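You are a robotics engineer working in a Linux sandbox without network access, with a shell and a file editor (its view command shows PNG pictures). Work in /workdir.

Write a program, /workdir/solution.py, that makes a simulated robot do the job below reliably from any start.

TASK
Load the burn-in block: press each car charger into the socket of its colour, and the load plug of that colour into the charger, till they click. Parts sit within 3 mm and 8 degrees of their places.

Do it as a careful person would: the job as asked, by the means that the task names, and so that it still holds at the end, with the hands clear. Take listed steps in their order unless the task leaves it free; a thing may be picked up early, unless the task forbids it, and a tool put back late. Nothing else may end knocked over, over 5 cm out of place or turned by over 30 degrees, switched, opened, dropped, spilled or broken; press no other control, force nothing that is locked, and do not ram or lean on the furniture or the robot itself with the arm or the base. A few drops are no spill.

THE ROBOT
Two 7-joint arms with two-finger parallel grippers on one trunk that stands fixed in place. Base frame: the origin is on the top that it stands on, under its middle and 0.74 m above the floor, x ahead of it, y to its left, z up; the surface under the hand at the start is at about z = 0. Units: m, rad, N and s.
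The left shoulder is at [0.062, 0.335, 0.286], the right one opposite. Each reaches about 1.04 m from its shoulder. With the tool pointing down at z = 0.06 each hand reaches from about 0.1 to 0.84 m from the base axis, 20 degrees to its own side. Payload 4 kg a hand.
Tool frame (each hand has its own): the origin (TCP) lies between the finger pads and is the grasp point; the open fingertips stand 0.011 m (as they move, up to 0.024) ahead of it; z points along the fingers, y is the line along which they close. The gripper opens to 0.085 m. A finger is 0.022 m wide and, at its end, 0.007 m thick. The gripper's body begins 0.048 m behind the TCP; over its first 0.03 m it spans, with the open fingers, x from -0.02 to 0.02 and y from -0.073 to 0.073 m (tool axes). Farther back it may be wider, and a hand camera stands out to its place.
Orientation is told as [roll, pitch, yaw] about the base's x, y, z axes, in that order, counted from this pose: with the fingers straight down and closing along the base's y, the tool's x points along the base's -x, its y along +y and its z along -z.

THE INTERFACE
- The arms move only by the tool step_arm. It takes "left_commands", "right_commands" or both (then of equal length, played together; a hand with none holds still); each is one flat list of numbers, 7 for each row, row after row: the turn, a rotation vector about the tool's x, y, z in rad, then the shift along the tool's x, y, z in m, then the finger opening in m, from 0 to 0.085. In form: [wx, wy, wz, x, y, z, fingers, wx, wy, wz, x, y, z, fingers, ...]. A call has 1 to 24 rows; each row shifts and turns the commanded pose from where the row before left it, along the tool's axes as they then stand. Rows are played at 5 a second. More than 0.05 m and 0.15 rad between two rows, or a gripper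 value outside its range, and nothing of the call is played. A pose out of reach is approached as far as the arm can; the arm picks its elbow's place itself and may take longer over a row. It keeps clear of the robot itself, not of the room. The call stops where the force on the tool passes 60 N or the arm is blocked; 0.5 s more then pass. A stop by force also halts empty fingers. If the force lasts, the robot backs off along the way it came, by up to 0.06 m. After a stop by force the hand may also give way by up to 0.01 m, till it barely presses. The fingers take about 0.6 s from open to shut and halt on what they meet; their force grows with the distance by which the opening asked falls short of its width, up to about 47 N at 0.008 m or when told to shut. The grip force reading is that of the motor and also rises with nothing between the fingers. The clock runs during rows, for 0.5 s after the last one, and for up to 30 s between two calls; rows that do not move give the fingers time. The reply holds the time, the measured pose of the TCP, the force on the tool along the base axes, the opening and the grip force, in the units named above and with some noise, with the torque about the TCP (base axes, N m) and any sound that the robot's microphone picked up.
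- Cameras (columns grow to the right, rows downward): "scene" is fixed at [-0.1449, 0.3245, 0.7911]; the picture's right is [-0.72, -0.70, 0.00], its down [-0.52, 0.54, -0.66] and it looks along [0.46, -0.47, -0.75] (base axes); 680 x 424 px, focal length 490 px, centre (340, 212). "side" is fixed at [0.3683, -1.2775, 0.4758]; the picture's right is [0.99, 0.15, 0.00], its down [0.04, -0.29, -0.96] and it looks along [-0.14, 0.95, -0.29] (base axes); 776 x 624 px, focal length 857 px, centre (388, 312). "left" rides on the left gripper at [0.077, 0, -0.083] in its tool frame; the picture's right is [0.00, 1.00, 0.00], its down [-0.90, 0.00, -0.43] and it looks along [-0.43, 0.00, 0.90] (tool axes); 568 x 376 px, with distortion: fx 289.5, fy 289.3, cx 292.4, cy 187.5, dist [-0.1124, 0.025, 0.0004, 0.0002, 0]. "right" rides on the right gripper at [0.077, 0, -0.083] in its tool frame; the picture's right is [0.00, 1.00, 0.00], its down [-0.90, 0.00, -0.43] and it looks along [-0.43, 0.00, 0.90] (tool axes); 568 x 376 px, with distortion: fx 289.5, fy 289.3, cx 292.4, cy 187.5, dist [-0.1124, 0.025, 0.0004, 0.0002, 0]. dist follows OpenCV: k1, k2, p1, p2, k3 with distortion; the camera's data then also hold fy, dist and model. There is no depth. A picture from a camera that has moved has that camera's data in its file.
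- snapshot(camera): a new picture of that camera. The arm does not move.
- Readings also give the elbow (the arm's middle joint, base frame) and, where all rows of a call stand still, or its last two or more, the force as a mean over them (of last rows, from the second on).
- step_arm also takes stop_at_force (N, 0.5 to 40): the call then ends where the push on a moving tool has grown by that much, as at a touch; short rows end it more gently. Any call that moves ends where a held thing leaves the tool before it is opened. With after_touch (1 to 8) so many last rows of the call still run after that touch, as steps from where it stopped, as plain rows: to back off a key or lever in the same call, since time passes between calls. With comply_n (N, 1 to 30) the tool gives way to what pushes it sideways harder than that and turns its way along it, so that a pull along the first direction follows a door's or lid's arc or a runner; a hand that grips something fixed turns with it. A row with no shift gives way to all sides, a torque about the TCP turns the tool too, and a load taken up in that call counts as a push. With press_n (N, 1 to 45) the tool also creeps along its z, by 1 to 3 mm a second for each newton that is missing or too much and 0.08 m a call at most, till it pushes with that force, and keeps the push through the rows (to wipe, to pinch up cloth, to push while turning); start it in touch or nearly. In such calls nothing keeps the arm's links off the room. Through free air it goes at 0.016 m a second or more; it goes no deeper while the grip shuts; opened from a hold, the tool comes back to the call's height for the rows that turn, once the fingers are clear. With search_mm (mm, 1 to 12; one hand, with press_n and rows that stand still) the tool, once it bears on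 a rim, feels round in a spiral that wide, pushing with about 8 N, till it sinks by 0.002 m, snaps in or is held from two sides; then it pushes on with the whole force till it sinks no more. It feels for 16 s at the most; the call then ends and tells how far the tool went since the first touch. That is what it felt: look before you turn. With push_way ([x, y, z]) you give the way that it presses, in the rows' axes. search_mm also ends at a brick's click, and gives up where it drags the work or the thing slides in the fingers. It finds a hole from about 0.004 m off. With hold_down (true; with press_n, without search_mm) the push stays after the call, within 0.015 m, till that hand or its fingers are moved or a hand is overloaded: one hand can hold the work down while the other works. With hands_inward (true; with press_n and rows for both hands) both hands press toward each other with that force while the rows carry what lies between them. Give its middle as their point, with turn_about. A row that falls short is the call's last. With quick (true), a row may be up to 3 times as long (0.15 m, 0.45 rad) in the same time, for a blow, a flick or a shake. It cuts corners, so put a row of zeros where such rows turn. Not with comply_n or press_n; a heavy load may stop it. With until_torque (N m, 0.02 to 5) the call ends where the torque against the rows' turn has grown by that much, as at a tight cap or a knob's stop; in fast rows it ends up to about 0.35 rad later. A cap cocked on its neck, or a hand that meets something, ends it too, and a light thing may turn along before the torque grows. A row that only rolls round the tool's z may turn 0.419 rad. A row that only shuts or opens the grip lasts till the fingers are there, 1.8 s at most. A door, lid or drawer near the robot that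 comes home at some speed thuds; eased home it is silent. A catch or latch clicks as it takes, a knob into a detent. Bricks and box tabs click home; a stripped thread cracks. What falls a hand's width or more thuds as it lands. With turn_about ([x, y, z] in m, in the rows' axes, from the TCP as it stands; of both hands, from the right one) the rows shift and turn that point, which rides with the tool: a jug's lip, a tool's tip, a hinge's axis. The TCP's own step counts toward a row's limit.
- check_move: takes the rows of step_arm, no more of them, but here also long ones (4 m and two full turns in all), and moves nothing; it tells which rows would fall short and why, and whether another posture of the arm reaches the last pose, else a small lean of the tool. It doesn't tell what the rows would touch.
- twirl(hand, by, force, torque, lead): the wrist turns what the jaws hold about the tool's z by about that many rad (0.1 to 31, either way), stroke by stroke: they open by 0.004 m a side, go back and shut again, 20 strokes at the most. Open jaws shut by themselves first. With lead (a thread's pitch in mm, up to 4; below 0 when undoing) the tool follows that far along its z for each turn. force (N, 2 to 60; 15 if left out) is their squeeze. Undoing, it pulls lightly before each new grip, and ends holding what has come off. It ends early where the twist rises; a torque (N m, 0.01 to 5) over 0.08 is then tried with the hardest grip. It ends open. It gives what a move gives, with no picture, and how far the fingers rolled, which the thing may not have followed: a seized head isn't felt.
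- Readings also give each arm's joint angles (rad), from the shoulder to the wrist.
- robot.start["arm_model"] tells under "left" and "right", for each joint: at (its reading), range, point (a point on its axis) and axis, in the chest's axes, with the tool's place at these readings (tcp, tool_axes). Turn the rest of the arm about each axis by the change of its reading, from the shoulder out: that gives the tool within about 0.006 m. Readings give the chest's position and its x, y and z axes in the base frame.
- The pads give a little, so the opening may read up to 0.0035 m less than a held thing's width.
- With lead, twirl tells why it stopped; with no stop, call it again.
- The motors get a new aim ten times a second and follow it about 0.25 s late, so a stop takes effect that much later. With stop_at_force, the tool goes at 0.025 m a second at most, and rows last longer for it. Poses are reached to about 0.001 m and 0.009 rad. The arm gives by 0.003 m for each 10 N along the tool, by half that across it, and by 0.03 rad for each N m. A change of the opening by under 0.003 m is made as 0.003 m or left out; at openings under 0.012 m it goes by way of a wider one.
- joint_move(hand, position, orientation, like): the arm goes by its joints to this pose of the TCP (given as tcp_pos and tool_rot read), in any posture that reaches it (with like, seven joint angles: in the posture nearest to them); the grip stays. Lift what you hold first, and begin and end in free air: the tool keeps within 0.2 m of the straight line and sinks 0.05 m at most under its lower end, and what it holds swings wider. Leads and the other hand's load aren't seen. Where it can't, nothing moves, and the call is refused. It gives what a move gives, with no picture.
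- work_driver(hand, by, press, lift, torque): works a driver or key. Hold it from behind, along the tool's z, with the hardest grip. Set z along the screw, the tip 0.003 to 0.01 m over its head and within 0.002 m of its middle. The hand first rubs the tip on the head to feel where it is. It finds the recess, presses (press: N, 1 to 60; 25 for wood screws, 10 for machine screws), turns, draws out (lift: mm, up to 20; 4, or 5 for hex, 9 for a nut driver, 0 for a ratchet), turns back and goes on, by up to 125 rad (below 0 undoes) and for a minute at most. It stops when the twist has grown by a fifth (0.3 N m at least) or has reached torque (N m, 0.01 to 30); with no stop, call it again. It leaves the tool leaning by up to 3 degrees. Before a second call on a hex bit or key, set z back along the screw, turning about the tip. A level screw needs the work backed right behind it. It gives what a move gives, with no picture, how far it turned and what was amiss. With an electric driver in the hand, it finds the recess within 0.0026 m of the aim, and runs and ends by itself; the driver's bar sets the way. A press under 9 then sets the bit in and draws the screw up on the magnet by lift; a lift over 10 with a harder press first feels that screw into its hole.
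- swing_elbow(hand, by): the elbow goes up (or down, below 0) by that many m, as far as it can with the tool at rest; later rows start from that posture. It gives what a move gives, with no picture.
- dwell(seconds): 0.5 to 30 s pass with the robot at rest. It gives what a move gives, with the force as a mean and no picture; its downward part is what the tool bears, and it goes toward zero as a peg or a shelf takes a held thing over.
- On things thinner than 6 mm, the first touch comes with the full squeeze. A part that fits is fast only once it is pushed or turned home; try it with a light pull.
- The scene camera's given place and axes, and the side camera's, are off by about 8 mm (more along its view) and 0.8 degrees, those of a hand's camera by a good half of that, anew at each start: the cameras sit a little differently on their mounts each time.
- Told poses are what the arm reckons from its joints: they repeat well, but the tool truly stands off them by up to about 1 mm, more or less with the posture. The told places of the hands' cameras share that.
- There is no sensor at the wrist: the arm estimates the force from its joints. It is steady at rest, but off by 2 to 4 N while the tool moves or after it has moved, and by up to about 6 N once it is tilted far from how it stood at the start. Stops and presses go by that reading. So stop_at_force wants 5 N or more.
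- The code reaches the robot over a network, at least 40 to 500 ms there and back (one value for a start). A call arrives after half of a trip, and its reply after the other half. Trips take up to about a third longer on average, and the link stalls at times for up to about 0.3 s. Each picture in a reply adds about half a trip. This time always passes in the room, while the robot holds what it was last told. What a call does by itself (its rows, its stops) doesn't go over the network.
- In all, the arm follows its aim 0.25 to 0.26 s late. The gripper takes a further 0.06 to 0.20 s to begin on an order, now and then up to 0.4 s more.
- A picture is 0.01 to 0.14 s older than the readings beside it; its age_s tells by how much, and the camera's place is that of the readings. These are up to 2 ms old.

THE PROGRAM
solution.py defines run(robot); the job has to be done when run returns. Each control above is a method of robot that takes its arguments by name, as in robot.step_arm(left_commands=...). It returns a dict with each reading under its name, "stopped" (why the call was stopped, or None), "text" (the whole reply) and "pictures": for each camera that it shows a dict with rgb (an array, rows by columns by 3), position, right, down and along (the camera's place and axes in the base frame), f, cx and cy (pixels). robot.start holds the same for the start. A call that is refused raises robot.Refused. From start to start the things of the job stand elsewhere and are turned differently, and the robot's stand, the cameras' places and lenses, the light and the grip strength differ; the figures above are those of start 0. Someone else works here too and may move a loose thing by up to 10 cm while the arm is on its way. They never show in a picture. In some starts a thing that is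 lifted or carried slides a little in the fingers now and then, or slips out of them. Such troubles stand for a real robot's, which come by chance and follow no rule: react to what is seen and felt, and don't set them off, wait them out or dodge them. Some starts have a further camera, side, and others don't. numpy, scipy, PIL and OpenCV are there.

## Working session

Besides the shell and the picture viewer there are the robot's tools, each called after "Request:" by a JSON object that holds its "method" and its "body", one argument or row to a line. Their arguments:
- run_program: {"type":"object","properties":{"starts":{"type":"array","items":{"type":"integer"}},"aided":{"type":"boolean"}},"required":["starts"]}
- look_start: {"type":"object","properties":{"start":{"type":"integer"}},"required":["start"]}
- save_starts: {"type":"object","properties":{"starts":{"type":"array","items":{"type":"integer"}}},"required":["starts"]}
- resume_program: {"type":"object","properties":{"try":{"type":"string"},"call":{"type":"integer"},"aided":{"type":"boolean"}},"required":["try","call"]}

Start 0 reads:
time: 0.0
left_tcp_pos: [0.4512, 0.0901, 0.3113]
left_tool_rot: [0.0, 0.0, 0.0]
left_force: [0.0, 0.0, 0.0]
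left_torque: [0.0, 0.01, 0.0]
left_grip_width: 0.0853
left_grip_force: 0.1
left_joint angles: [0.305, 0.391, -0.367, 1.384, 0.14, 1.393, 2.47]
left_elbow: [0.213, 0.2879, 0.6761]
right_tcp_pos: [0.3594, -0.2869, 0.345]
right_tool_rot: [0.0, 0.0, 0.0]
right_force: [0.0, 0.1, -0.1]
right_torque: [-0.01, 0.0, 0.0]
right_grip_width: 0.0853
right_grip_force: 0.1
right_joint angles: [1.981, -0.559, 1.187, 1.78, 0.513, 1.588, 2.297]
right_elbow: [0.1551, -0.5261, 0.6459]
chest position: [0.0001, 0.0, 0.2859]
chest axes: [[1.0, 0.0, 0.0], [0.0, 1.0, 0.0], [0.0, 0.0, 1.0]]
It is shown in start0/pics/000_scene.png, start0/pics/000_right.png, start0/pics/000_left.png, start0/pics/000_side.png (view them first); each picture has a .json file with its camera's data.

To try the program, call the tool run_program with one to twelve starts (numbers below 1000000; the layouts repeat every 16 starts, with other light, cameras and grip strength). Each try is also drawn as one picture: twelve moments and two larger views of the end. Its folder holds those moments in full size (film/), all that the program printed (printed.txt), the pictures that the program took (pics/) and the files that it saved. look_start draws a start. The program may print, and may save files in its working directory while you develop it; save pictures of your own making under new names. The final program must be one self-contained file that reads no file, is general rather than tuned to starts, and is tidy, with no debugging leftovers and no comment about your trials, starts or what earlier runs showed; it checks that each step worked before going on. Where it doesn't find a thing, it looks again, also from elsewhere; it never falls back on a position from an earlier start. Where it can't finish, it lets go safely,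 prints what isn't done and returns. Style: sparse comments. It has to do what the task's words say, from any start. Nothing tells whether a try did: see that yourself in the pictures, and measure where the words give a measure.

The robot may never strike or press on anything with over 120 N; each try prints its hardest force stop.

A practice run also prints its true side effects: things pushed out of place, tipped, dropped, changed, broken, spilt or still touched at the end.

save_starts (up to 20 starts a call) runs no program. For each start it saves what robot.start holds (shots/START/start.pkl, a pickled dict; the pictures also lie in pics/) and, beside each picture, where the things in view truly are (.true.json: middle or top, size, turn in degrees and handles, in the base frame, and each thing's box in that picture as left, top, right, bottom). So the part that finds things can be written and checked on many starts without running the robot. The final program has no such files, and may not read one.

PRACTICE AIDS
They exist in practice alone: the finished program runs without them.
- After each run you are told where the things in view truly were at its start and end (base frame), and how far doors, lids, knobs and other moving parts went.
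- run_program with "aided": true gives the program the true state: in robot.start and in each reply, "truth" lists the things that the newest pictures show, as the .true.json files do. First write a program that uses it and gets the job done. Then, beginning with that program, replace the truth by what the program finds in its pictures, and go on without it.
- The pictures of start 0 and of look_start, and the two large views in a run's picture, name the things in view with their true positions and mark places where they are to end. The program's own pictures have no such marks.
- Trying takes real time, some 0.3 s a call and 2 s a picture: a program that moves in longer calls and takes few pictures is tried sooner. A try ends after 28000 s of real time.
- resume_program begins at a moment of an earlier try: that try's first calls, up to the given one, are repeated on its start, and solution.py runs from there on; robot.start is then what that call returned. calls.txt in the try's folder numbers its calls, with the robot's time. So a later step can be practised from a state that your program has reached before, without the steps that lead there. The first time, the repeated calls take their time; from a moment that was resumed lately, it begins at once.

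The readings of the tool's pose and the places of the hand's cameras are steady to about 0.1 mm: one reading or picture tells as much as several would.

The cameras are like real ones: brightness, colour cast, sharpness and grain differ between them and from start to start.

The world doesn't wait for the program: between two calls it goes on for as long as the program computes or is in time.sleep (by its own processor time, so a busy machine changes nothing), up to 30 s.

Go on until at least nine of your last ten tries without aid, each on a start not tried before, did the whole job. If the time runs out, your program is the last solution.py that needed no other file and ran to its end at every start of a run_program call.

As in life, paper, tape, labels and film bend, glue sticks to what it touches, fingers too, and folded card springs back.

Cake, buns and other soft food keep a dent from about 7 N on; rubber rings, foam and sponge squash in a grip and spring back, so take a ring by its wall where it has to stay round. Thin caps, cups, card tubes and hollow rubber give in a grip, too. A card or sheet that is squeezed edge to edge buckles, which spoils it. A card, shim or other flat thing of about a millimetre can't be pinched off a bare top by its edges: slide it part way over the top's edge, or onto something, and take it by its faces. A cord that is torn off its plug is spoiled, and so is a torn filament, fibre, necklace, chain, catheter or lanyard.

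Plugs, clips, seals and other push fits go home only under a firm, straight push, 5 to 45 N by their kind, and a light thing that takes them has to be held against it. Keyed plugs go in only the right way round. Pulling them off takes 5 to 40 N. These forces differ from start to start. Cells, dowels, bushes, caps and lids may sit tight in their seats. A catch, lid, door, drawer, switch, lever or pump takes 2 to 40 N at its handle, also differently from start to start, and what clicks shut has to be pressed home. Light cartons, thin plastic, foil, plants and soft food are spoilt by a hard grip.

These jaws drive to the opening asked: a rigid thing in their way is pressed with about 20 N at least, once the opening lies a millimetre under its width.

```bash
cd /workdir; ls -laR . | head -50; cat start0/pics/*.json; nproc; python3 -V
```

```text
.:
total 16
drwxr-xr-x  4 agent agent 4096 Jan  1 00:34 .
drwxr-xr-x 22 root  root  4096 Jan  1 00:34 ..
drwxr-xr-x  2 agent agent 4096 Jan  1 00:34 pics
drwxr-xr-x  3 agent agent 4096 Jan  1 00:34 start0

./pics:
total 8
drwxr-xr-x 2 agent agent 4096 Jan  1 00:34 .
drwxr-xr-x 4 agent agent 4096 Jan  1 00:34 ..

./start0:
total 12
drwxr-xr-x 3 agent agent 4096 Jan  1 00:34 .
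drwxr-xr-x 4 agent agent 4096 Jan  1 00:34 ..
drwxr-xr-x 2 agent agent 4096 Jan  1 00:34 pics

./start0/pics:
total 1624
drwxr-xr-x 2 agent agent   4096 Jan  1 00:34 .
drwxr-xr-x 3 agent agent   4096 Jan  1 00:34 ..
-rw-r--r-- 1 agent agent    268 Jan  1  1970 000_left.json
-rw-r--r-- 1 agent agent 249175 Jan  1  1970 000_left.png
-rw-r--r-- 1 agent agent    267 Jan  1  1970 000_right.json
-rw-r--r-- 1 agent agent 295177 Jan  1  1970 000_right.png
-rw-r--r-- 1 agent agent    198 Jan  1  1970 000_scene.json
-rw-r--r-- 1 agent agent 471176 Jan  1  1970 000_scene.png
-rw-r--r-- 1 agent agent    197 Jan  1  1970 000_side.json
-rw-r--r-- 1 agent agent 612612 Jan  1  1970 000_side.png
{"position": [0.3741, 0.0909, 0.3943], "right": [-0.0015, 1.0, 0.0018], "down": [0.9028, 0.0006, 0.43], "along": [0.43, 0.0023, -0.9028], "f": 289.5, "cx": 292.4, "cy": 187.5, "fy": 289.3, "dist": [-0.1124, 0.025, 0.0004, 0.0002, 0], "model": "radial", "age_s": 0.019}{"position": [0.282, -0.2866, 0.4283], "right": [-0.0007, 1.0, 0.0007], "down": [0.9028, 0.0003, 0.43], "along": [0.43, 0.001, -0.9028], "f": 289.5, "cx": 292.4, "cy": 187.5, "fy": 289.3, "dist": [-0.1124, 0.025, 0.0004, 0.0002, 0], "model": "radial", "age_s": 0.026}{"position": [-0.1449, 0.3245, 0.7911], "right": [-0.718, -0.696, 0.0], "down": [-0.5234, 0.5399, -0.6592], "along": [0.4588, -0.4733, -0.7519], "f": 489.5, "cx": 340.0, "cy": 212.0, "age_s": 0.041}{"position": [0.3683, -1.2775, 0.4758], "right": [0.989, 0.1478, 0.0], "down": [0.0428, -0.2863, -0.9572], "along": [-0.1415, 0.9467, -0.2894], "f": 857.2, "cx": 388.0, "cy": 312.0, "age_s": 0.027}2
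Python 3.13.15
```

View /workdir/start0/pics/000_scene.png

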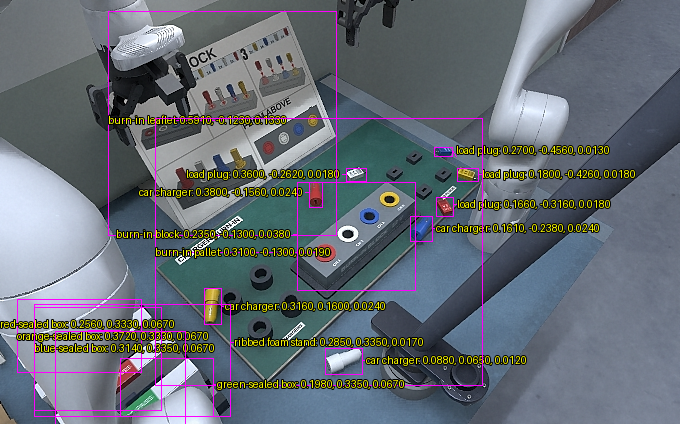

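View /workdir/start0/pics/000_right.png

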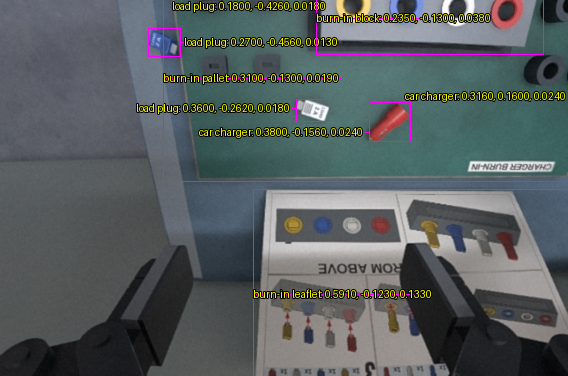

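View /workdir/start0/pics/000_left.png

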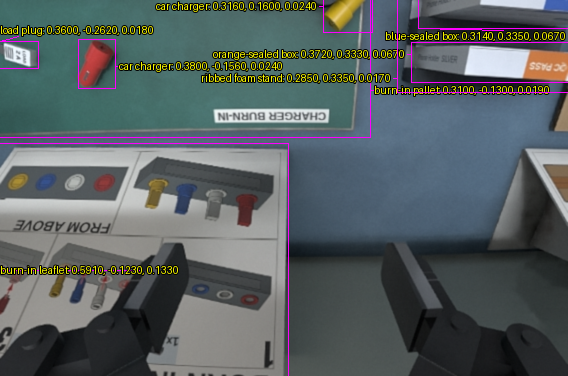

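View /workdir/start0/pics/000_side.png

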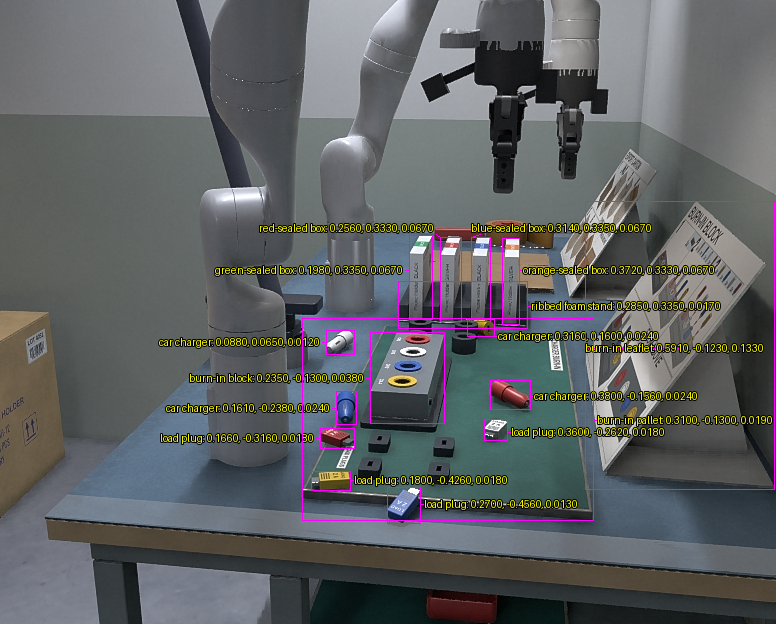

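Request:
{"method": "save_starts", "body": {
  "starts": [0,1,2,3,4,5,6,7,8,9,10,11,12,13,14,15]
}}

```text
shots/0: start.pkl, pics/000_scene.true.json, pics/000_right.true.json, pics/000_left.true.json, pics/000_side.true.json
shots/1: start.pkl, pics/000_scene.true.json, pics/000_right.true.json, pics/000_left.true.json, pics/000_side.true.json
shots/2: start.pkl, pics/000_scene.true.json, pics/000_right.true.json, pics/000_left.true.json, pics/000_side.true.json
shots/3: start.pkl, pics/000_scene.true.json, pics/000_right.true.json, pics/000_left.true.json, pics/000_side.true.json
shots/4: start.pkl, pics/000_scene.true.json, pics/000_right.true.json, pics/000_left.true.json, pics/000_side.true.json
shots/5: start.pkl, pics/000_scene.true.json, pics/000_right.true.json, pics/000_left.true.json, pics/000_side.true.json
shots/6: start.pkl, pics/000_scene.true.json, pics/000_right.true.json, pics/000_left.true.json, pics/000_side.true.json
shots/7: start.pkl, pics/000_scene.true.json, pics/000_right.true.json, pics/000_left.true.json, pics/000_side.true.json
shots/8: start.pkl, pics/000_scene.true.json, pics/000_right.true.json, pics/000_left.true.json, pics/000_side.true.json
shots/9: start.pkl, pics/000_scene.true.json, pics/000_right.true.json, pics/000_left.true.json, pics/000_side.true.json
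shots/10: start.pkl, pics/000_scene.true.json, pics/000_right.true.json, pics/000_left.true.json, pics/000_side.true.json
shots/11: start.pkl, pics/000_scene.true.json, pics/000_right.true.json, pics/000_left.true.json, pics/000_side.true.json
shots/12: start.pkl, pics/000_scene.true.json, pics/000_right.true.json, pics/000_left.true.json, pics/000_side.true.json
shots/13: start.pkl, pics/000_scene.true.json, pics/000_right.true.json, pics/000_left.true.json, pics/000_side.true.json
shots/14: start.pkl, pics/000_scene.true.json, pics/000_right.true.json, pics/000_left.true.json, pics/000_side.true.json
shots/15: start.pkl, pics/000_scene.true.json, pics/000_right.true.json, pics/000_left.true.json, pics/000_side.true.json
```

```bash
cd /workdir; ls -R shots | head -40; cat shots/0/pics/*scene.true.json; python3 -c "
import pickle
d=pickle.load(open('shots/0/start.pkl','rb'))
for k,v in d.items():
    if k=='pictures':
        for c,p in v.items(): print(c,{a:(b if a!='rgb' else b.shape) for a,b in p.items()})
    else: print(k,v)
"
```

```text
shots:
0
1
10
11
12
13
14
15
2
3
4
5
6
7
8
9

shots/0:
pics
start.pkl

shots/0/pics:
000_left.json
000_left.png
000_left.true.json
000_right.json
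000_right.png
000_right.true.json
000_scene.json
000_scene.png
000_scene.true.json
000_side.json
000_side.png
000_side.true.json

shots/1:
pics
start.pkl

{"time_s": 0.0, "things": [{"name": "car charger", "centre": [0.38, -0.156, 0.024], "size": [0.026, 0.026, 0.06], "yaw": 23.0, "tilt": 85, "foot_top_z": [0.006, 0.042], "box": [309, 182, 322, 207]}, {"name": "load plug", "centre": [0.166, -0.316, 0.018], "size": [0.02, 0.012, 0.043], "yaw": -118.0, "tilt": 90, "foot_top_z": [0.012, 0.024], "box": [436, 197, 453, 216]}, {"name": "car charger", "centre": [0.088, 0.065, 0.012], "size": [0.026, 0.026, 0.06], "yaw": -26.0, "tilt": 85, "foot_top_z": [-0.009, 0.033], "box": [325, 348, 362, 374]}, {"name": "load plug", "centre": [0.36, -0.262, 0.018], "size": [0.02, 0.012, 0.043], "yaw": 161.0, "tilt": 90, "foot_top_z": [0.012, 0.024], "box": [346, 168, 366, 181]}, {"name": "car charger", "centre": [0.161, -0.238, 0.024], "size": [0.026, 0.026, 0.06], "yaw": -142.0, "tilt": 85, "foot_top_z": [0.007, 0.042], "box": [410, 216, 432, 241]}, {"name": "load plug", "centre": [0.27, -0.456, 0.013], "size": [0.02, 0.012, 0.043], "yaw": -26.0, "tilt": 109, "foot_top_z": [0.0, 0.027], "box": [434, 147, 452, 156]}, {"name": "car charger", "centre": [0.316, 0.16, 0.024], "size": [0.026, 0.026, 0.06], "yaw": -170.0, "tilt": 85, "foot_top_z": [0.007, 0.041], "box": [204, 288, 221, 324]}, {"name": "load plug", "centre": [0.18, -0.426, 0.018], "size": [0.02, 0.012, 0.043], "yaw": 106.0, "tilt": 90, "foot_top_z": [0.012, 0.024], "box": [457, 168, 478, 181]}, {"name": "burn-in leaflet", "centre": [0.591, -0.123, 0.133], "size": [0.42, 0.193, 0.265], "yaw": -91.0, "tilt": 0, "foot_top_z": [0.0, 0.265], "box": [108, 11, 336, 235]}, {"name": "orange-sealed box", "centre": [0.372, 0.333, 0.067], "size":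 [0.165, 0.025, 0.126], "yaw": -90.0, "tilt": 0, "foot_top_z": [0.004, 0.13], "box": [17, 299, 141, 372]}, {"name": "burn-in block", "centre": [0.235, -0.13, 0.038], "size": [0.25, 0.075, 0.051], "yaw": -90.0, "tilt": 0, "foot_top_z": [0.012, 0.063], "box": [297, 182, 415, 290]}, {"name": "blue-sealed box", "centre": [0.314, 0.335, 0.067], "size": [0.165, 0.025, 0.126], "yaw": -90.0, "tilt": 0, "foot_top_z": [0.004, 0.13], "box": [34, 307, 161, 410]}, {"name": "burn-in pallet", "centre": [0.31, -0.13, 0.019], "size": [0.62, 0.32, 0.038], "yaw": -90.0, "tilt": 0, "foot_top_z": [0.0, 0.038], "box": [155, 118, 482, 385]}, {"name": "red-sealed box", "centre": [0.256, 0.333, 0.067], "size": [0.165, 0.025, 0.126], "yaw": -90.0, "tilt": 0, "foot_top_z": [0.004, 0.13], "box": [55, 331, 185, 424]}, {"name": "ribbed foam stand", "centre": [0.285, 0.335, 0.017], "size": [0.19, 0.236, 0.034], "yaw": -90.0, "tilt": 0, "foot_top_z": [0.0, 0.034], "box": [34, 304, 230, 416]}, {"name": "green-sealed box", "centre": [0.198, 0.335, 0.067], "size": [0.165, 0.025, 0.126], "yaw": -90.0, "tilt": 0, "foot_top_z": [0.004, 0.13], "box": [120, 358, 213, 416]}]}stopped None
text time: 0.0
left_tcp_pos: [0.4512, 0.0901, 0.3113]
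left_tool_rot: [0.0, 0.0, 0.0]
left_force: [0.0, 0.0, 0.0]
left_torque: [0.0, 0.01, 0.0]
left_grip_width: 0.0853
left_grip_force: 0.1
left_joint angles: [0.305, 0.391, -0.367, 1.384, 0.14, 1.393, 2.47]
left_elbow: [0.213, 0.2879, 0.6761]
right_tcp_pos: [0.3594, -0.2869, 0.345]
right_tool_rot: [0.0, 0.0, 0.0]
right_force: [0.0, 0.1, -0.1]
right_torque: [-0.01, 0.0, 0.0]
right_grip_width: 0.0853
right_grip_force: 0.1
right_joint angles: [1.981, -0.559, 1.187, 1.78, 0.513, 1.588, 2.297]
right_elbow: [0.1551, -0.5261, 0.6459]
chest position: [0.0001, 0.0, 0.2859]
chest axes: [[1.0, 0.0, 0.0], [0.0, 1.0, 0.0], [0.0, 0.0, 1.0]]
time 0.0
left_tcp_pos [0.4512, 0.0901, 0.3113]
left_tool_rot [0.0, 0.0, 0.0]
left_force [0.0, 0.0, 0.0]
left_torque [0.0, 0.01, 0.0]
left_grip_width 0.0853
left_grip_force 0.1
left_joint angles [0.305, 0.391, -0.367, 1.384, 0.14, 1.393, 2.47]
left_elbow [0.213, 0.2879, 0.6761]
right_tcp_pos [0.3594, -0.2869, 0.345]
right_tool_rot [0.0, 0.0, 0.0]
right_force [0.0, 0.1, -0.1]
right_torque [-0.01, 0.0, 0.0]
right_grip_width 0.0853
right_grip_force 0.1
right_joint angles [1.981, -0.559, 1.187, 1.78, 0.513, 1.588, 2.297]
right_elbow [0.1551, -0.5261, 0.6459]
chest position [0.0001, 0.0, 0.2859]
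chest axes [[1.0, 0.0, 0.0], [0.0, 1.0, 0.0], [0.0, 0.0, 1.0]]
scene {'position': array([-0.1449,  0.3245,  0.7911]), 'right': array([-0.718, -0.696,  0.   ]), 'down': array([-0.5234,  0.5399, -0.6592]), 'along': array([ 0.4588, -0.4733, -0.7519]), 'f': 489.5, 'cx': 340.0, 'cy': 212.0, 'age_s': 0.041, 'rgb': (424, 680, 3)}
right {'position': array([ 0.282 , -0.2866,  0.4283]), 'right': array([-7.e-04,  1.e+00,  7.e-04]), 'down': array([9.028e-01, 3.000e-04, 4.300e-01]), 'along': array([ 0.43  ,  0.001 , -0.9028]), 'f': 289.5, 'cx': 292.4, 'cy': 187.5, 'fy': 289.3, 'dist': array([-0.1124,  0.025 ,  0.0004,  0.0002,  0.    ]), 'model': 'radial', 'age_s': 0.026, 'rgb': (376, 568, 3)}
left {'position': array([0.3741, 0.0909, 0.3943]), 'right': array([-0.0015,  1.    ,  0.0018]), 'down': array([9.028e-01, 6.000e-04, 4.300e-01]), 'along': array([ 0.43  ,  0.0023, -0.9028]), 'f': 289.5, 'cx': 292.4, 'cy': 187.5, 'fy': 289.3, 'dist': array([-0.1124,  0.025 ,  0.0004,  0.0002,  0.    ]), 'model': 'radial', 'age_s': 0.019, 'rgb': (376, 568, 3)}
side {'position': array([ 0.3683, -1.2775,  0.4758]), 'right': array([0.989 , 0.1478, 0.    ]), 'down': array([ 0.0428, -0.2863, -0.9572]), 'along': array([-0.1415,  0.9467, -0.2894]), 'f': 857.2, 'cx': 388.0, 'cy': 312.0, 'age_s': 0.027, 'rgb': (624, 776, 3)}
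arm_model {'left': {'at': [0.30631, 0.39148, -0.36652, 1.38335, 0.14032, 1.39207, 2.46877], 'range': [[-3.05433, 3.05433], [-2.19911, 2.19911], [-3.05433, 3.05433], [0.03491, 2.53073], [-3.05433, 3.05433], [-2.04204, 2.04204], [-3.05433, 3.05433]], 'point': [[0.06, 0.33, -0.1283], [0.0616, 0.3351, 0.0], [0.1401, 0.317, 0.1945], [0.2128, 0.2878, 0.3898], [0.3695, 0.155, 0.3536], [0.451, 0.09, 0.3348], [0.451, 0.0899, 0.1673]], 'axis': [[0.0, 0.0, -1.0], [0.3015, 0.9535, 0.0], [0.3639, -0.1151, 0.9243], [0.5973, 0.7903, -0.1367], [0.77, -0.6127, -0.1778], [0.6228, 0.7824, 0.0009], [0.0005, 0.0008, -1.0]], 'slides': [False, False, False, False, False, False, False], 'tcp': [0.451, 0.0901, 0.0253], 'tool_axes': [[-1.0, -0.0005, -0.0005], [-0.0005, 1.0, 0.0008], [0.0005, 0.0008, -1.0]]}, 'right': {'at': [1.9813, -0.55781, 1.18647, 1.78111, 0.51313, 1.58773, 2.29616], 'range': [[-3.05433, 3.05433], [-2.19911, 2.19911], [-3.05433, 3.05433], [0.03491, 2.53073], [-3.05433, 3.05433], [-2.04204, 2.04204], [-3.05433, 3.05433]], 'point': [[0.06, -0.33, -0.1283], [0.0649, -0.3279, 0.0], [0.1152, -0.4274, 0.1785], [0.1554, -0.5259, 0.3601], [0.2895, -0.3663, 0.3668], [0.3596, -0.2869, 0.3686], [0.3595, -0.2868, 0.2012]], 'axis': [[0.0, 0.0, 1.0], [-0.917, -0.399, 0.0], [-0.2112, 0.4854, -0.8484], [-0.6576, 0.5717, 0.4907], [-0.6632, -0.7483, -0.017], [-0.7484, 0.6633, -0.0002], [-0.0002, 0.0001, 1.0]], 'slides': [False, False, False, False, False, False, False], 'tcp': [0.3595, -0.2868, 0.0591], 'tool_axes': [[-1.0, -0.0001, -0.0002], [-0.0001, 1.0, -0.0001], [0.0002, -0.0001, -1.0]]}}
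```

```bash
cd /workdir; cat > show.py <<'E'
import json,glob,sys
for s in range(16):
    seen={}
    for f in glob.glob(f'shots/{s}/pics/*.true.json'):
        for t in json.load(open(f))['things']:
            seen[(t['name'],tuple(t['centre']))]=t
    print('start',s)
    for k in sorted(seen):
        t=seen[k]
        print('   ',t['name'],t['centre'],t['size'],t['yaw'],t['tilt'],t['foot_top_z'], {k:v for k,v in t.items() if k not in('name','centre','size','yaw','tilt','foot_top_z','box')} or '')
E
python3 show.py | grep -E "start|charger|plug|block|pallet"
python3 -c "
from PIL import Image
for k in range(4):
    W=Image.new('RGB',(1360,848))
    for i in range(4):
        W.paste(Image.open(f'shots/{k*4+i}/pics/000_scene.png'),((i%2)*680,(i//2)*424))
    W.save(f'pics/m{k}.png')
"
```

```text
start 0
    burn-in block [0.235, -0.13, 0.038] [0.25, 0.075, 0.051] -90.0 0 [0.012, 0.063] 
    burn-in pallet [0.31, -0.13, 0.019] [0.62, 0.32, 0.038] -90.0 0 [0.0, 0.038] 
    car charger [0.088, 0.065, 0.012] [0.026, 0.026, 0.06] -26.0 85 [-0.009, 0.033] 
    car charger [0.161, -0.238, 0.024] [0.026, 0.026, 0.06] -142.0 85 [0.007, 0.042] 
    car charger [0.316, 0.16, 0.024] [0.026, 0.026, 0.06] -170.0 85 [0.007, 0.041] 
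    car charger [0.38, -0.156, 0.024] [0.026, 0.026, 0.06] 23.0 85 [0.006, 0.042] 
    load plug [0.166, -0.316, 0.018] [0.02, 0.012, 0.043] -118.0 90 [0.012, 0.024] 
    load plug [0.18, -0.426, 0.018] [0.02, 0.012, 0.043] 106.0 90 [0.012, 0.024] 
    load plug [0.27, -0.456, 0.013] [0.02, 0.012, 0.043] -26.0 109 [0.0, 0.027] 
    load plug [0.36, -0.262, 0.018] [0.02, 0.012, 0.043] 161.0 90 [0.012, 0.024] 
start 1
    burn-in block [0.285, -0.23, 0.038] [0.25, 0.075, 0.051] -90.0 0 [0.012, 0.063] 
    burn-in pallet [0.36, -0.23, 0.019] [0.62, 0.32, 0.038] -90.0 0 [0.0, 0.038] 
    car charger [0.172, 0.02, 0.012] [0.026, 0.026, 0.06] -126.0 85 [-0.009, 0.033] 
    car charger [0.23, -0.071, 0.024] [0.026, 0.026, 0.06] -116.0 85 [0.006, 0.043] 
    car charger [0.308, 0.045, 0.024] [0.026, 0.026, 0.06] -164.0 85 [0.007, 0.041] 
    car charger [0.41, -0.339, 0.024] [0.026, 0.026, 0.06] -3.0 85 [0.006, 0.042] 
    load plug [0.184, -0.436, 0.011] [0.02, 0.012, 0.043] -74.0 103 [0.0, 0.022] 
    load plug [0.219, -0.51, 0.018] [0.02, 0.012, 0.043] -39.0 90 [0.012, 0.024] 
    load plug [0.354, -0.28, 0.018] [0.02, 0.012, 0.043] -9.0 90 [0.012, 0.024] 
    load plug [0.439, -0.472, 0.018] [0.02, 0.012, 0.043] 97.0 90 [0.012, 0.024] 
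start 2
    burn-in block [0.285, -0.13, 0.038] [0.25, 0.075, 0.051] -90.0 0 [0.012, 0.063] 
    burn-in pallet [0.36, -0.13, 0.019] [0.62, 0.32, 0.038] -90.0 0 [0.0, 0.038] 
    car charger [0.119, -0.176, 0.012] [0.026, 0.026, 0.06] -160.0 85 [-0.009, 0.033] 
    car charger [0.189, -0.189, 0.019] [0.026, 0.026, 0.06] -173.0 61 [-0.007, 0.046] 
    car charger [0.325, 0.164, 0.024] [0.026, 0.026, 0.06] -78.0 85 [0.006, 0.042] 
    car charger [0.413, 0.013, 0.024] [0.026, 0.026, 0.06] -13.0 85 [0.006, 0.042] 
    load plug [0.21, -0.388, 0.018] [0.02, 0.012, 0.043] -60.0 90 [0.012, 0.024] 
    load plug [0.239, -0.451, 0.014] [0.02, 0.012, 0.043] -17.0 110 [0.0, 0.028] 
    load plug [0.379, -0.426, 0.018] [0.02, 0.012, 0.043] 178.0 90 [0.012, 0.024] 
    load plug [0.415, -0.102, 0.018] [0.02, 0.012, 0.043] 102.0 90 [0.012, 0.024] 
start 3
    car charger [0.048, -0.128, 0.012] [0.026, 0.026, 0.06] 157.0 85 [-0.009, 0.033] 
    car charger [0.167, -0.025, 0.024] [0.026, 0.026, 0.06] -105.0 85 [0.005, 0.043] 
    car charger [0.331, -0.183, 0.024] [0.026, 0.026, 0.06] -120.0 85 [0.006, 0.042] 
    car charger [0.354, 0.003, 0.024] [0.026, 0.026, 0.06] -66.0 85 [0.007, 0.042] 
    load plug [0.12, -0.226, 0.006] [0.02, 0.012, 0.043] 144.0 90 [0.0, 0.012] 
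    load plug [0.144, -0.464, 0.015] [0.02, 0.012, 0.043] -32.0 105 [0.0, 0.03] 
    load plug [0.261, -0.507, 0.018] [0.02, 0.012, 0.043] -43.0 90 [0.012, 0.024] 
    load plug [0.303, -0.351, 0.018] [0.02, 0.012, 0.043] -21.0 90 [0.012, 0.024] 
start 4
    burn-in block [0.235, -0.18, 0.038] [0.25, 0.075, 0.051] -90.0 0 [0.012, 0.063] 
    burn-in pallet [0.31, -0.18, 0.019] [0.62, 0.32, 0.038] -90.0 0 [0.0, 0.038] 
    car charger [0.104, 0.083, 0.012] [0.026, 0.026, 0.06] 139.0 85 [-0.009, 0.033] 
    car charger [0.163, -0.091, 0.024] [0.026, 0.026, 0.06] 152.0 85 [0.003, 0.045] 
    car charger [0.359, 0.081, 0.024] [0.026, 0.026, 0.06] 111.0 85 [0.006, 0.043] 
    car charger [0.398, -0.088, 0.024] [0.026, 0.026, 0.06] -38.0 85 [0.006, 0.042] 
    load plug [0.123, -0.113, 0.006] [0.02, 0.012, 0.043] -10.0 90 [0.0, 0.012] 
    load plug [0.251, -0.377, 0.018] [0.02, 0.012, 0.043] -13.0 90 [0.012, 0.024] 
    load plug [0.37, -0.423, 0.018] [0.02, 0.012, 0.043] -11.0 90 [0.012, 0.024] 
    load plug [0.384, -0.218, 0.018] [0.02, 0.012, 0.043] 63.0 90 [0.012, 0.024] 
start 5
    burn-in block [0.285, -0.33, 0.038] [0.25, 0.075, 0.051] -90.0 0 [0.012, 0.063] 
    burn-in pallet [0.36, -0.33, 0.019] [0.62, 0.32, 0.038] -90.0 0 [0.0, 0.038] 
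    car charger [0.159, -0.135, 0.012] [0.026, 0.026, 0.06] 153.0 85 [-0.008, 0.033] 
    car charger [0.27, -0.108, 0.024] [0.026, 0.026, 0.06] -4.0 85 [0.008, 0.04] 
    car charger [0.31, -0.062, 0.024] [0.026, 0.026, 0.06] 167.0 85 [0.006, 0.042] 
    car charger [0.391, -0.176, 0.024] [0.026, 0.026, 0.06] 165.0 85 [0.006, 0.042] 
    load plug [0.18, -0.362, 0.011] [0.02, 0.012, 0.043] 65.0 71 [-0.003, 0.025] 
    load plug [0.197, -0.434, 0.017] [0.02, 0.012, 0.043] -90.0 125 [0.0, 0.035] 
    load plug [0.323, -0.598, 0.018] [0.02, 0.012, 0.043] -22.0 90 [0.012, 0.024] 
    load plug [0.392, -0.273, 0.018] [0.02, 0.012, 0.043] 42.0 90 [0.012, 0.024] 
start 6
    burn-in block [0.285, -0.13, 0.038] [0.25, 0.075, 0.051] -90.0 0 [0.012, 0.063] 
    burn-in pallet [0.36, -0.13, 0.019] [0.62, 0.32, 0.038] -90.0 0 [0.0, 0.038] 
    car charger [0.221, 0.149, 0.024] [0.026, 0.026, 0.06] 132.0 85 [0.005, 0.044] 
    car charger [0.269, 0.13, 0.042] [0.026, 0.026, 0.06] 79.0 5 [0.011, 0.073] 
    car charger [0.386, 0.154, 0.024] [0.026, 0.026, 0.06] -134.0 85 [0.007, 0.042] 
    car charger [0.393, 0.037, 0.024] [0.026, 0.026, 0.06] -89.0 85 [0.004, 0.045] 
    load plug [0.193, -0.116, 0.016] [0.02, 0.012, 0.043] -55.0 110 [0.0, 0.031] 
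    load plug [0.197, -0.15, 0.018] [0.02, 0.012, 0.043] 71.0 90 [0.012, 0.024] 
    load plug [0.363, -0.357, 0.018] [0.02, 0.012, 0.043] -121.0 90 [0.012, 0.024] 
    load plug [0.366, -0.048, 0.018] [0.02, 0.012, 0.043] -87.0 90 [0.012, 0.024] 
start 7
    burn-in block [0.235, -0.13, 0.038] [0.25, 0.075, 0.051] -90.0 0 [0.012, 0.063] 
    burn-in pallet [0.31, -0.13, 0.019] [0.62, 0.32, 0.038] -90.0 0 [0.0, 0.038] 
    car charger [0.159, -0.074, 0.025] [0.026, 0.026, 0.06] 122.0 92 [0.009, 0.042] 
    car charger [0.248, 0.095, 0.024] [0.026, 0.026, 0.06] -120.0 85 [0.005, 0.043] 
    car charger [0.288, 0.213, 0.012] [0.026, 0.026, 0.06] -11.0 85 [-0.005, 0.029] 
    car charger [0.336, -0.232, 0.024] [0.026, 0.026, 0.06] 38.0 85 [0.006, 0.042] 
    load plug [0.121, -0.153, 0.006] [0.02, 0.012, 0.043] -85.0 90 [0.0, 0.012] 
    load plug [0.123, -0.25, 0.006] [0.02, 0.012, 0.043] -44.0 90 [0.0, 0.012] 
    load plug [0.271, -0.398, 0.018] [0.02, 0.012, 0.043] 178.0 90 [0.012, 0.024] 
    load plug [0.298, -0.111, 0.018] [0.02, 0.012, 0.043] 173.0 90 [0.012, 0.024] 
start 8
    burn-in block [0.285, -0.13, 0.038] [0.25, 0.075, 0.051] -90.0 0 [0.012, 0.063] 
    burn-in pallet [0.36, -0.13, 0.019] [0.62, 0.32, 0.038] -90.0 0 [0.0, 0.038] 
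    car charger [0.208, 0.014, 0.024] [0.026, 0.026, 0.06] 58.0 85 [0.009, 0.04] 
    car charger [0.292, 0.172, 0.024] [0.026, 0.026, 0.06] -180.0 85 [0.009, 0.04] 
    car charger [0.414, 0.122, 0.024] [0.026, 0.026, 0.06] 77.0 85 [0.009, 0.04] 
    car charger [0.423, 0.03, 0.024] [0.026, 0.026, 0.06] -47.0 85 [0.009, 0.04] 
    load plug [0.206, -0.229, 0.018] [0.02, 0.012, 0.043] 66.0 90 [0.012, 0.024] 
    load plug [0.243, -0.319, 0.018] [0.02, 0.012, 0.043] -4.0 90 [0.012, 0.024] 
    load plug [0.311, -0.279, 0.018] [0.02, 0.012, 0.043] -87.0 90 [0.012, 0.024] 
    load plug [0.382, -0.155, 0.018] [0.02, 0.012, 0.043] 10.0 90 [0.012, 0.024] 
start 9
    burn-in block [0.285, -0.28, 0.038] [0.25, 0.075, 0.051] -90.0 0 [0.012, 0.063] 
    burn-in pallet [0.36, -0.28, 0.019] [0.62, 0.32, 0.038] -90.0 0 [0.0, 0.038] 
    car charger [0.062, -0.139, 0.012] [0.026, 0.026, 0.06] -32.0 85 [-0.008, 0.032] 
    car charger [0.135, -0.399, 0.012] [0.026, 0.026, 0.06] 74.0 85 [-0.007, 0.032] 
    car charger [0.399, -0.354, 0.024] [0.026, 0.026, 0.06] -109.0 85 [0.006, 0.042] 
    car charger [0.439, -0.002, 0.024] [0.026, 0.026, 0.06] 164.0 85 [0.006, 0.043] 
    load plug [0.176, -0.542, 0.006] [0.02, 0.012, 0.043] 80.0 90 [0.0, 0.012] 
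    load plug [0.229, -0.468, 0.018] [0.02, 0.012, 0.043] -117.0 90 [0.012, 0.024] 
    load plug [0.353, -0.281, 0.018] [0.02, 0.012, 0.043] 141.0 90 [0.012, 0.024] 
    load plug [0.374, -0.507, 0.018] [0.02, 0.012, 0.043] 51.0 90 [0.012, 0.024] 
start 10
    burn-in block [0.285, -0.13, 0.038] [0.25, 0.075, 0.051] -90.0 0 [0.012, 0.063] 
    burn-in pallet [0.36, -0.13, 0.019] [0.62, 0.32, 0.038] -90.0 0 [0.0, 0.038] 
    car charger [0.22, 0.094, 0.024] [0.026, 0.026, 0.06] 115.0 85 [0.006, 0.042] 
    car charger [0.269, 0.167, 0.024] [0.026, 0.026, 0.06] -115.0 85 [0.005, 0.043] 
    car charger [0.428, -0.058, 0.024] [0.026, 0.026, 0.06] 34.0 85 [0.006, 0.042] 
    car charger [0.435, 0.171, 0.024] [0.026, 0.026, 0.06] -155.0 84 [0.006, 0.042] 
    load plug [0.185, -0.204, 0.006] [0.02, 0.012, 0.043] -17.0 90 [0.0, 0.012] 
    load plug [0.215, -0.131, 0.018] [0.02, 0.012, 0.043] -144.0 90 [0.012, 0.024] 
    load plug [0.384, -0.432, 0.018] [0.02, 0.012, 0.043] 159.0 90 [0.012, 0.024] 
    load plug [0.43, -0.323, 0.018] [0.02, 0.012, 0.043] 116.0 90 [0.012, 0.024] 
start 11
    burn-in block [0.285, -0.13, 0.038] [0.25, 0.075, 0.051] -90.0 0 [0.012, 0.063] 
    burn-in pallet [0.36, -0.13, 0.019] [0.62, 0.32, 0.038] -90.0 0 [0.0, 0.038] 
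    car charger [0.131, -0.204, 0.012] [0.026, 0.026, 0.06] 30.0 85 [-0.007, 0.032] 
    car charger [0.174, 0.093, 0.012] [0.026, 0.026, 0.06] 179.0 85 [-0.006, 0.03] 
    car charger [0.371, 0.227, 0.012] [0.026, 0.026, 0.06] 74.0 85 [-0.007, 0.031] 
    car charger [0.426, 0.073, 0.024] [0.026, 0.026, 0.06] 140.0 85 [0.006, 0.042] 
    load plug [0.201, -0.374, 0.018] [0.02, 0.012, 0.043] 23.0 90 [0.012, 0.024] 
    load plug [0.215, -0.304, 0.018] [0.02, 0.012, 0.043] -164.0 90 [0.012, 0.024] 
    load plug [0.314, -0.453, 0.012] [0.02, 0.012, 0.043] -169.0 63 [-0.004, 0.028] 
    load plug [0.324, -0.283, 0.021] [0.02, 0.012, 0.043] 6.0 97 [0.012, 0.029] 
start 12
    burn-in block [0.285, -0.18, 0.038] [0.25, 0.075, 0.051] -90.0 0 [0.012, 0.063] 
    burn-in pallet [0.36, -0.18, 0.019] [0.62, 0.32, 0.038] -90.0 0 [0.0, 0.038] 
    car charger [0.179, 0.053, 0.012] [0.026, 0.026, 0.06] -173.0 85 [-0.009, 0.033] 
    car charger [0.202, 0.177, 0.012] [0.026, 0.026, 0.06] -85.0 85 [-0.007, 0.032] 
    car charger [0.335, 0.14, 0.02] [0.026, 0.026, 0.06] 138.0 105 [-0.004, 0.044] 
    car charger [0.402, -0.078, 0.024] [0.026, 0.026, 0.06] -15.0 85 [0.006, 0.042] 
    load plug [0.192, -0.503, 0.006] [0.02, 0.012, 0.043] -172.0 90 [0.0, 0.012] 
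    load plug [0.248, -0.476, 0.018] [0.02, 0.012, 0.043] -6.0 90 [0.012, 0.024] 
    load plug [0.415, -0.228, 0.018] [0.02, 0.012, 0.043] -149.0 90 [0.012, 0.024] 
    load plug [0.424, -0.428, 0.018] [0.02, 0.012, 0.043] 24.0 90 [0.012, 0.024] 
start 13
    burn-in block [0.285, -0.13, 0.038] [0.25, 0.075, 0.051] -90.0 0 [0.012, 0.063] 
    burn-in pallet [0.36, -0.13, 0.019] [0.62, 0.32, 0.038] -90.0 0 [0.0, 0.038] 
    car charger [0.126, -0.19, 0.012] [0.026, 0.026, 0.06] 18.0 85 [-0.008, 0.032] 
    car charger [0.306, 0.027, 0.024] [0.026, 0.026, 0.06] 6.0 85 [0.009, 0.04] 
    car charger [0.399, 0.054, 0.024] [0.026, 0.026, 0.06] 93.0 85 [0.009, 0.04] 
    car charger [0.413, 0.12, 0.024] [0.026, 0.026, 0.06] -84.0 85 [0.009, 0.04] 
    load plug [0.218, -0.335, 0.018] [0.02, 0.012, 0.043] -107.0 90 [0.012, 0.024] 
    load plug [0.26, -0.359, 0.018] [0.02, 0.012, 0.043] 80.0 90 [0.012, 0.024] 
    load plug [0.403, -0.404, 0.018] [0.02, 0.012, 0.043] -115.0 90 [0.012, 0.024] 
    load plug [0.424, -0.208, 0.018] [0.02, 0.012, 0.043] 87.0 90 [0.012, 0.024] 
start 14
    burn-in block [0.285, -0.23, 0.038] [0.25, 0.075, 0.051] -90.0 0 [0.012, 0.063] 
    burn-in pallet [0.36, -0.23, 0.019] [0.62, 0.32, 0.038] -90.0 0 [0.0, 0.038] 
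    car charger [0.08, -0.083, 0.012] [0.026, 0.026, 0.06] -48.0 85 [-0.008, 0.032] 
    car charger [0.164, -0.251, 0.012] [0.026, 0.026, 0.06] 170.0 85 [-0.006, 0.031] 
    car charger [0.368, 0.067, 0.024] [0.026, 0.026, 0.06] -175.0 85 [0.009, 0.04] 
    car charger [0.418, -0.101, 0.024] [0.026, 0.026, 0.06] -165.0 85 [0.009, 0.04] 
    load plug [0.173, -0.515, 0.006] [0.02, 0.012, 0.043] -102.0 90 [0.0, 0.012] 
    load plug [0.3, -0.458, 0.018] [0.02, 0.012, 0.043] 77.0 90 [0.012, 0.024] 
    load plug [0.388, -0.478, 0.018] [0.02, 0.012, 0.043] 161.0 90 [0.012, 0.024] 
    load plug [0.448, -0.31, 0.018] [0.02, 0.012, 0.043] -26.0 90 [0.012, 0.024] 
start 15
    burn-in block [0.285, -0.13, 0.038] [0.25, 0.075, 0.051] -90.0 0 [0.012, 0.063] 
    burn-in pallet [0.36, -0.13, 0.019] [0.62, 0.32, 0.038] -90.0 0 [0.0, 0.038] 
    car charger [0.172, -0.062, 0.012] [0.026, 0.026, 0.06] 171.0 85 [-0.007, 0.031] 
    car charger [0.208, 0.059, 0.024] [0.026, 0.026, 0.06] -55.0 85 [0.009, 0.04] 
    car charger [0.327, 0.038, 0.024] [0.026, 0.026, 0.06] -34.0 85 [0.009, 0.04] 
    car charger [0.454, 0.13, 0.024] [0.026, 0.026, 0.06] 55.0 85 [0.009, 0.04] 
    load plug [0.218, -0.15, 0.02] [0.02, 0.012, 0.043] -88.0 97 [0.012, 0.029] 
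    load plug [0.272, -0.353, 0.018] [0.02, 0.012, 0.043] 113.0 90 [0.012, 0.024] 
    load plug [0.376, -0.353, 0.018] [0.02, 0.012, 0.043] -156.0 90 [0.012, 0.024] 
    load plug [0.435, -0.01, 0.018] [0.02, 0.012, 0.043] 31.0 90 [0.012, 0.024] 
```

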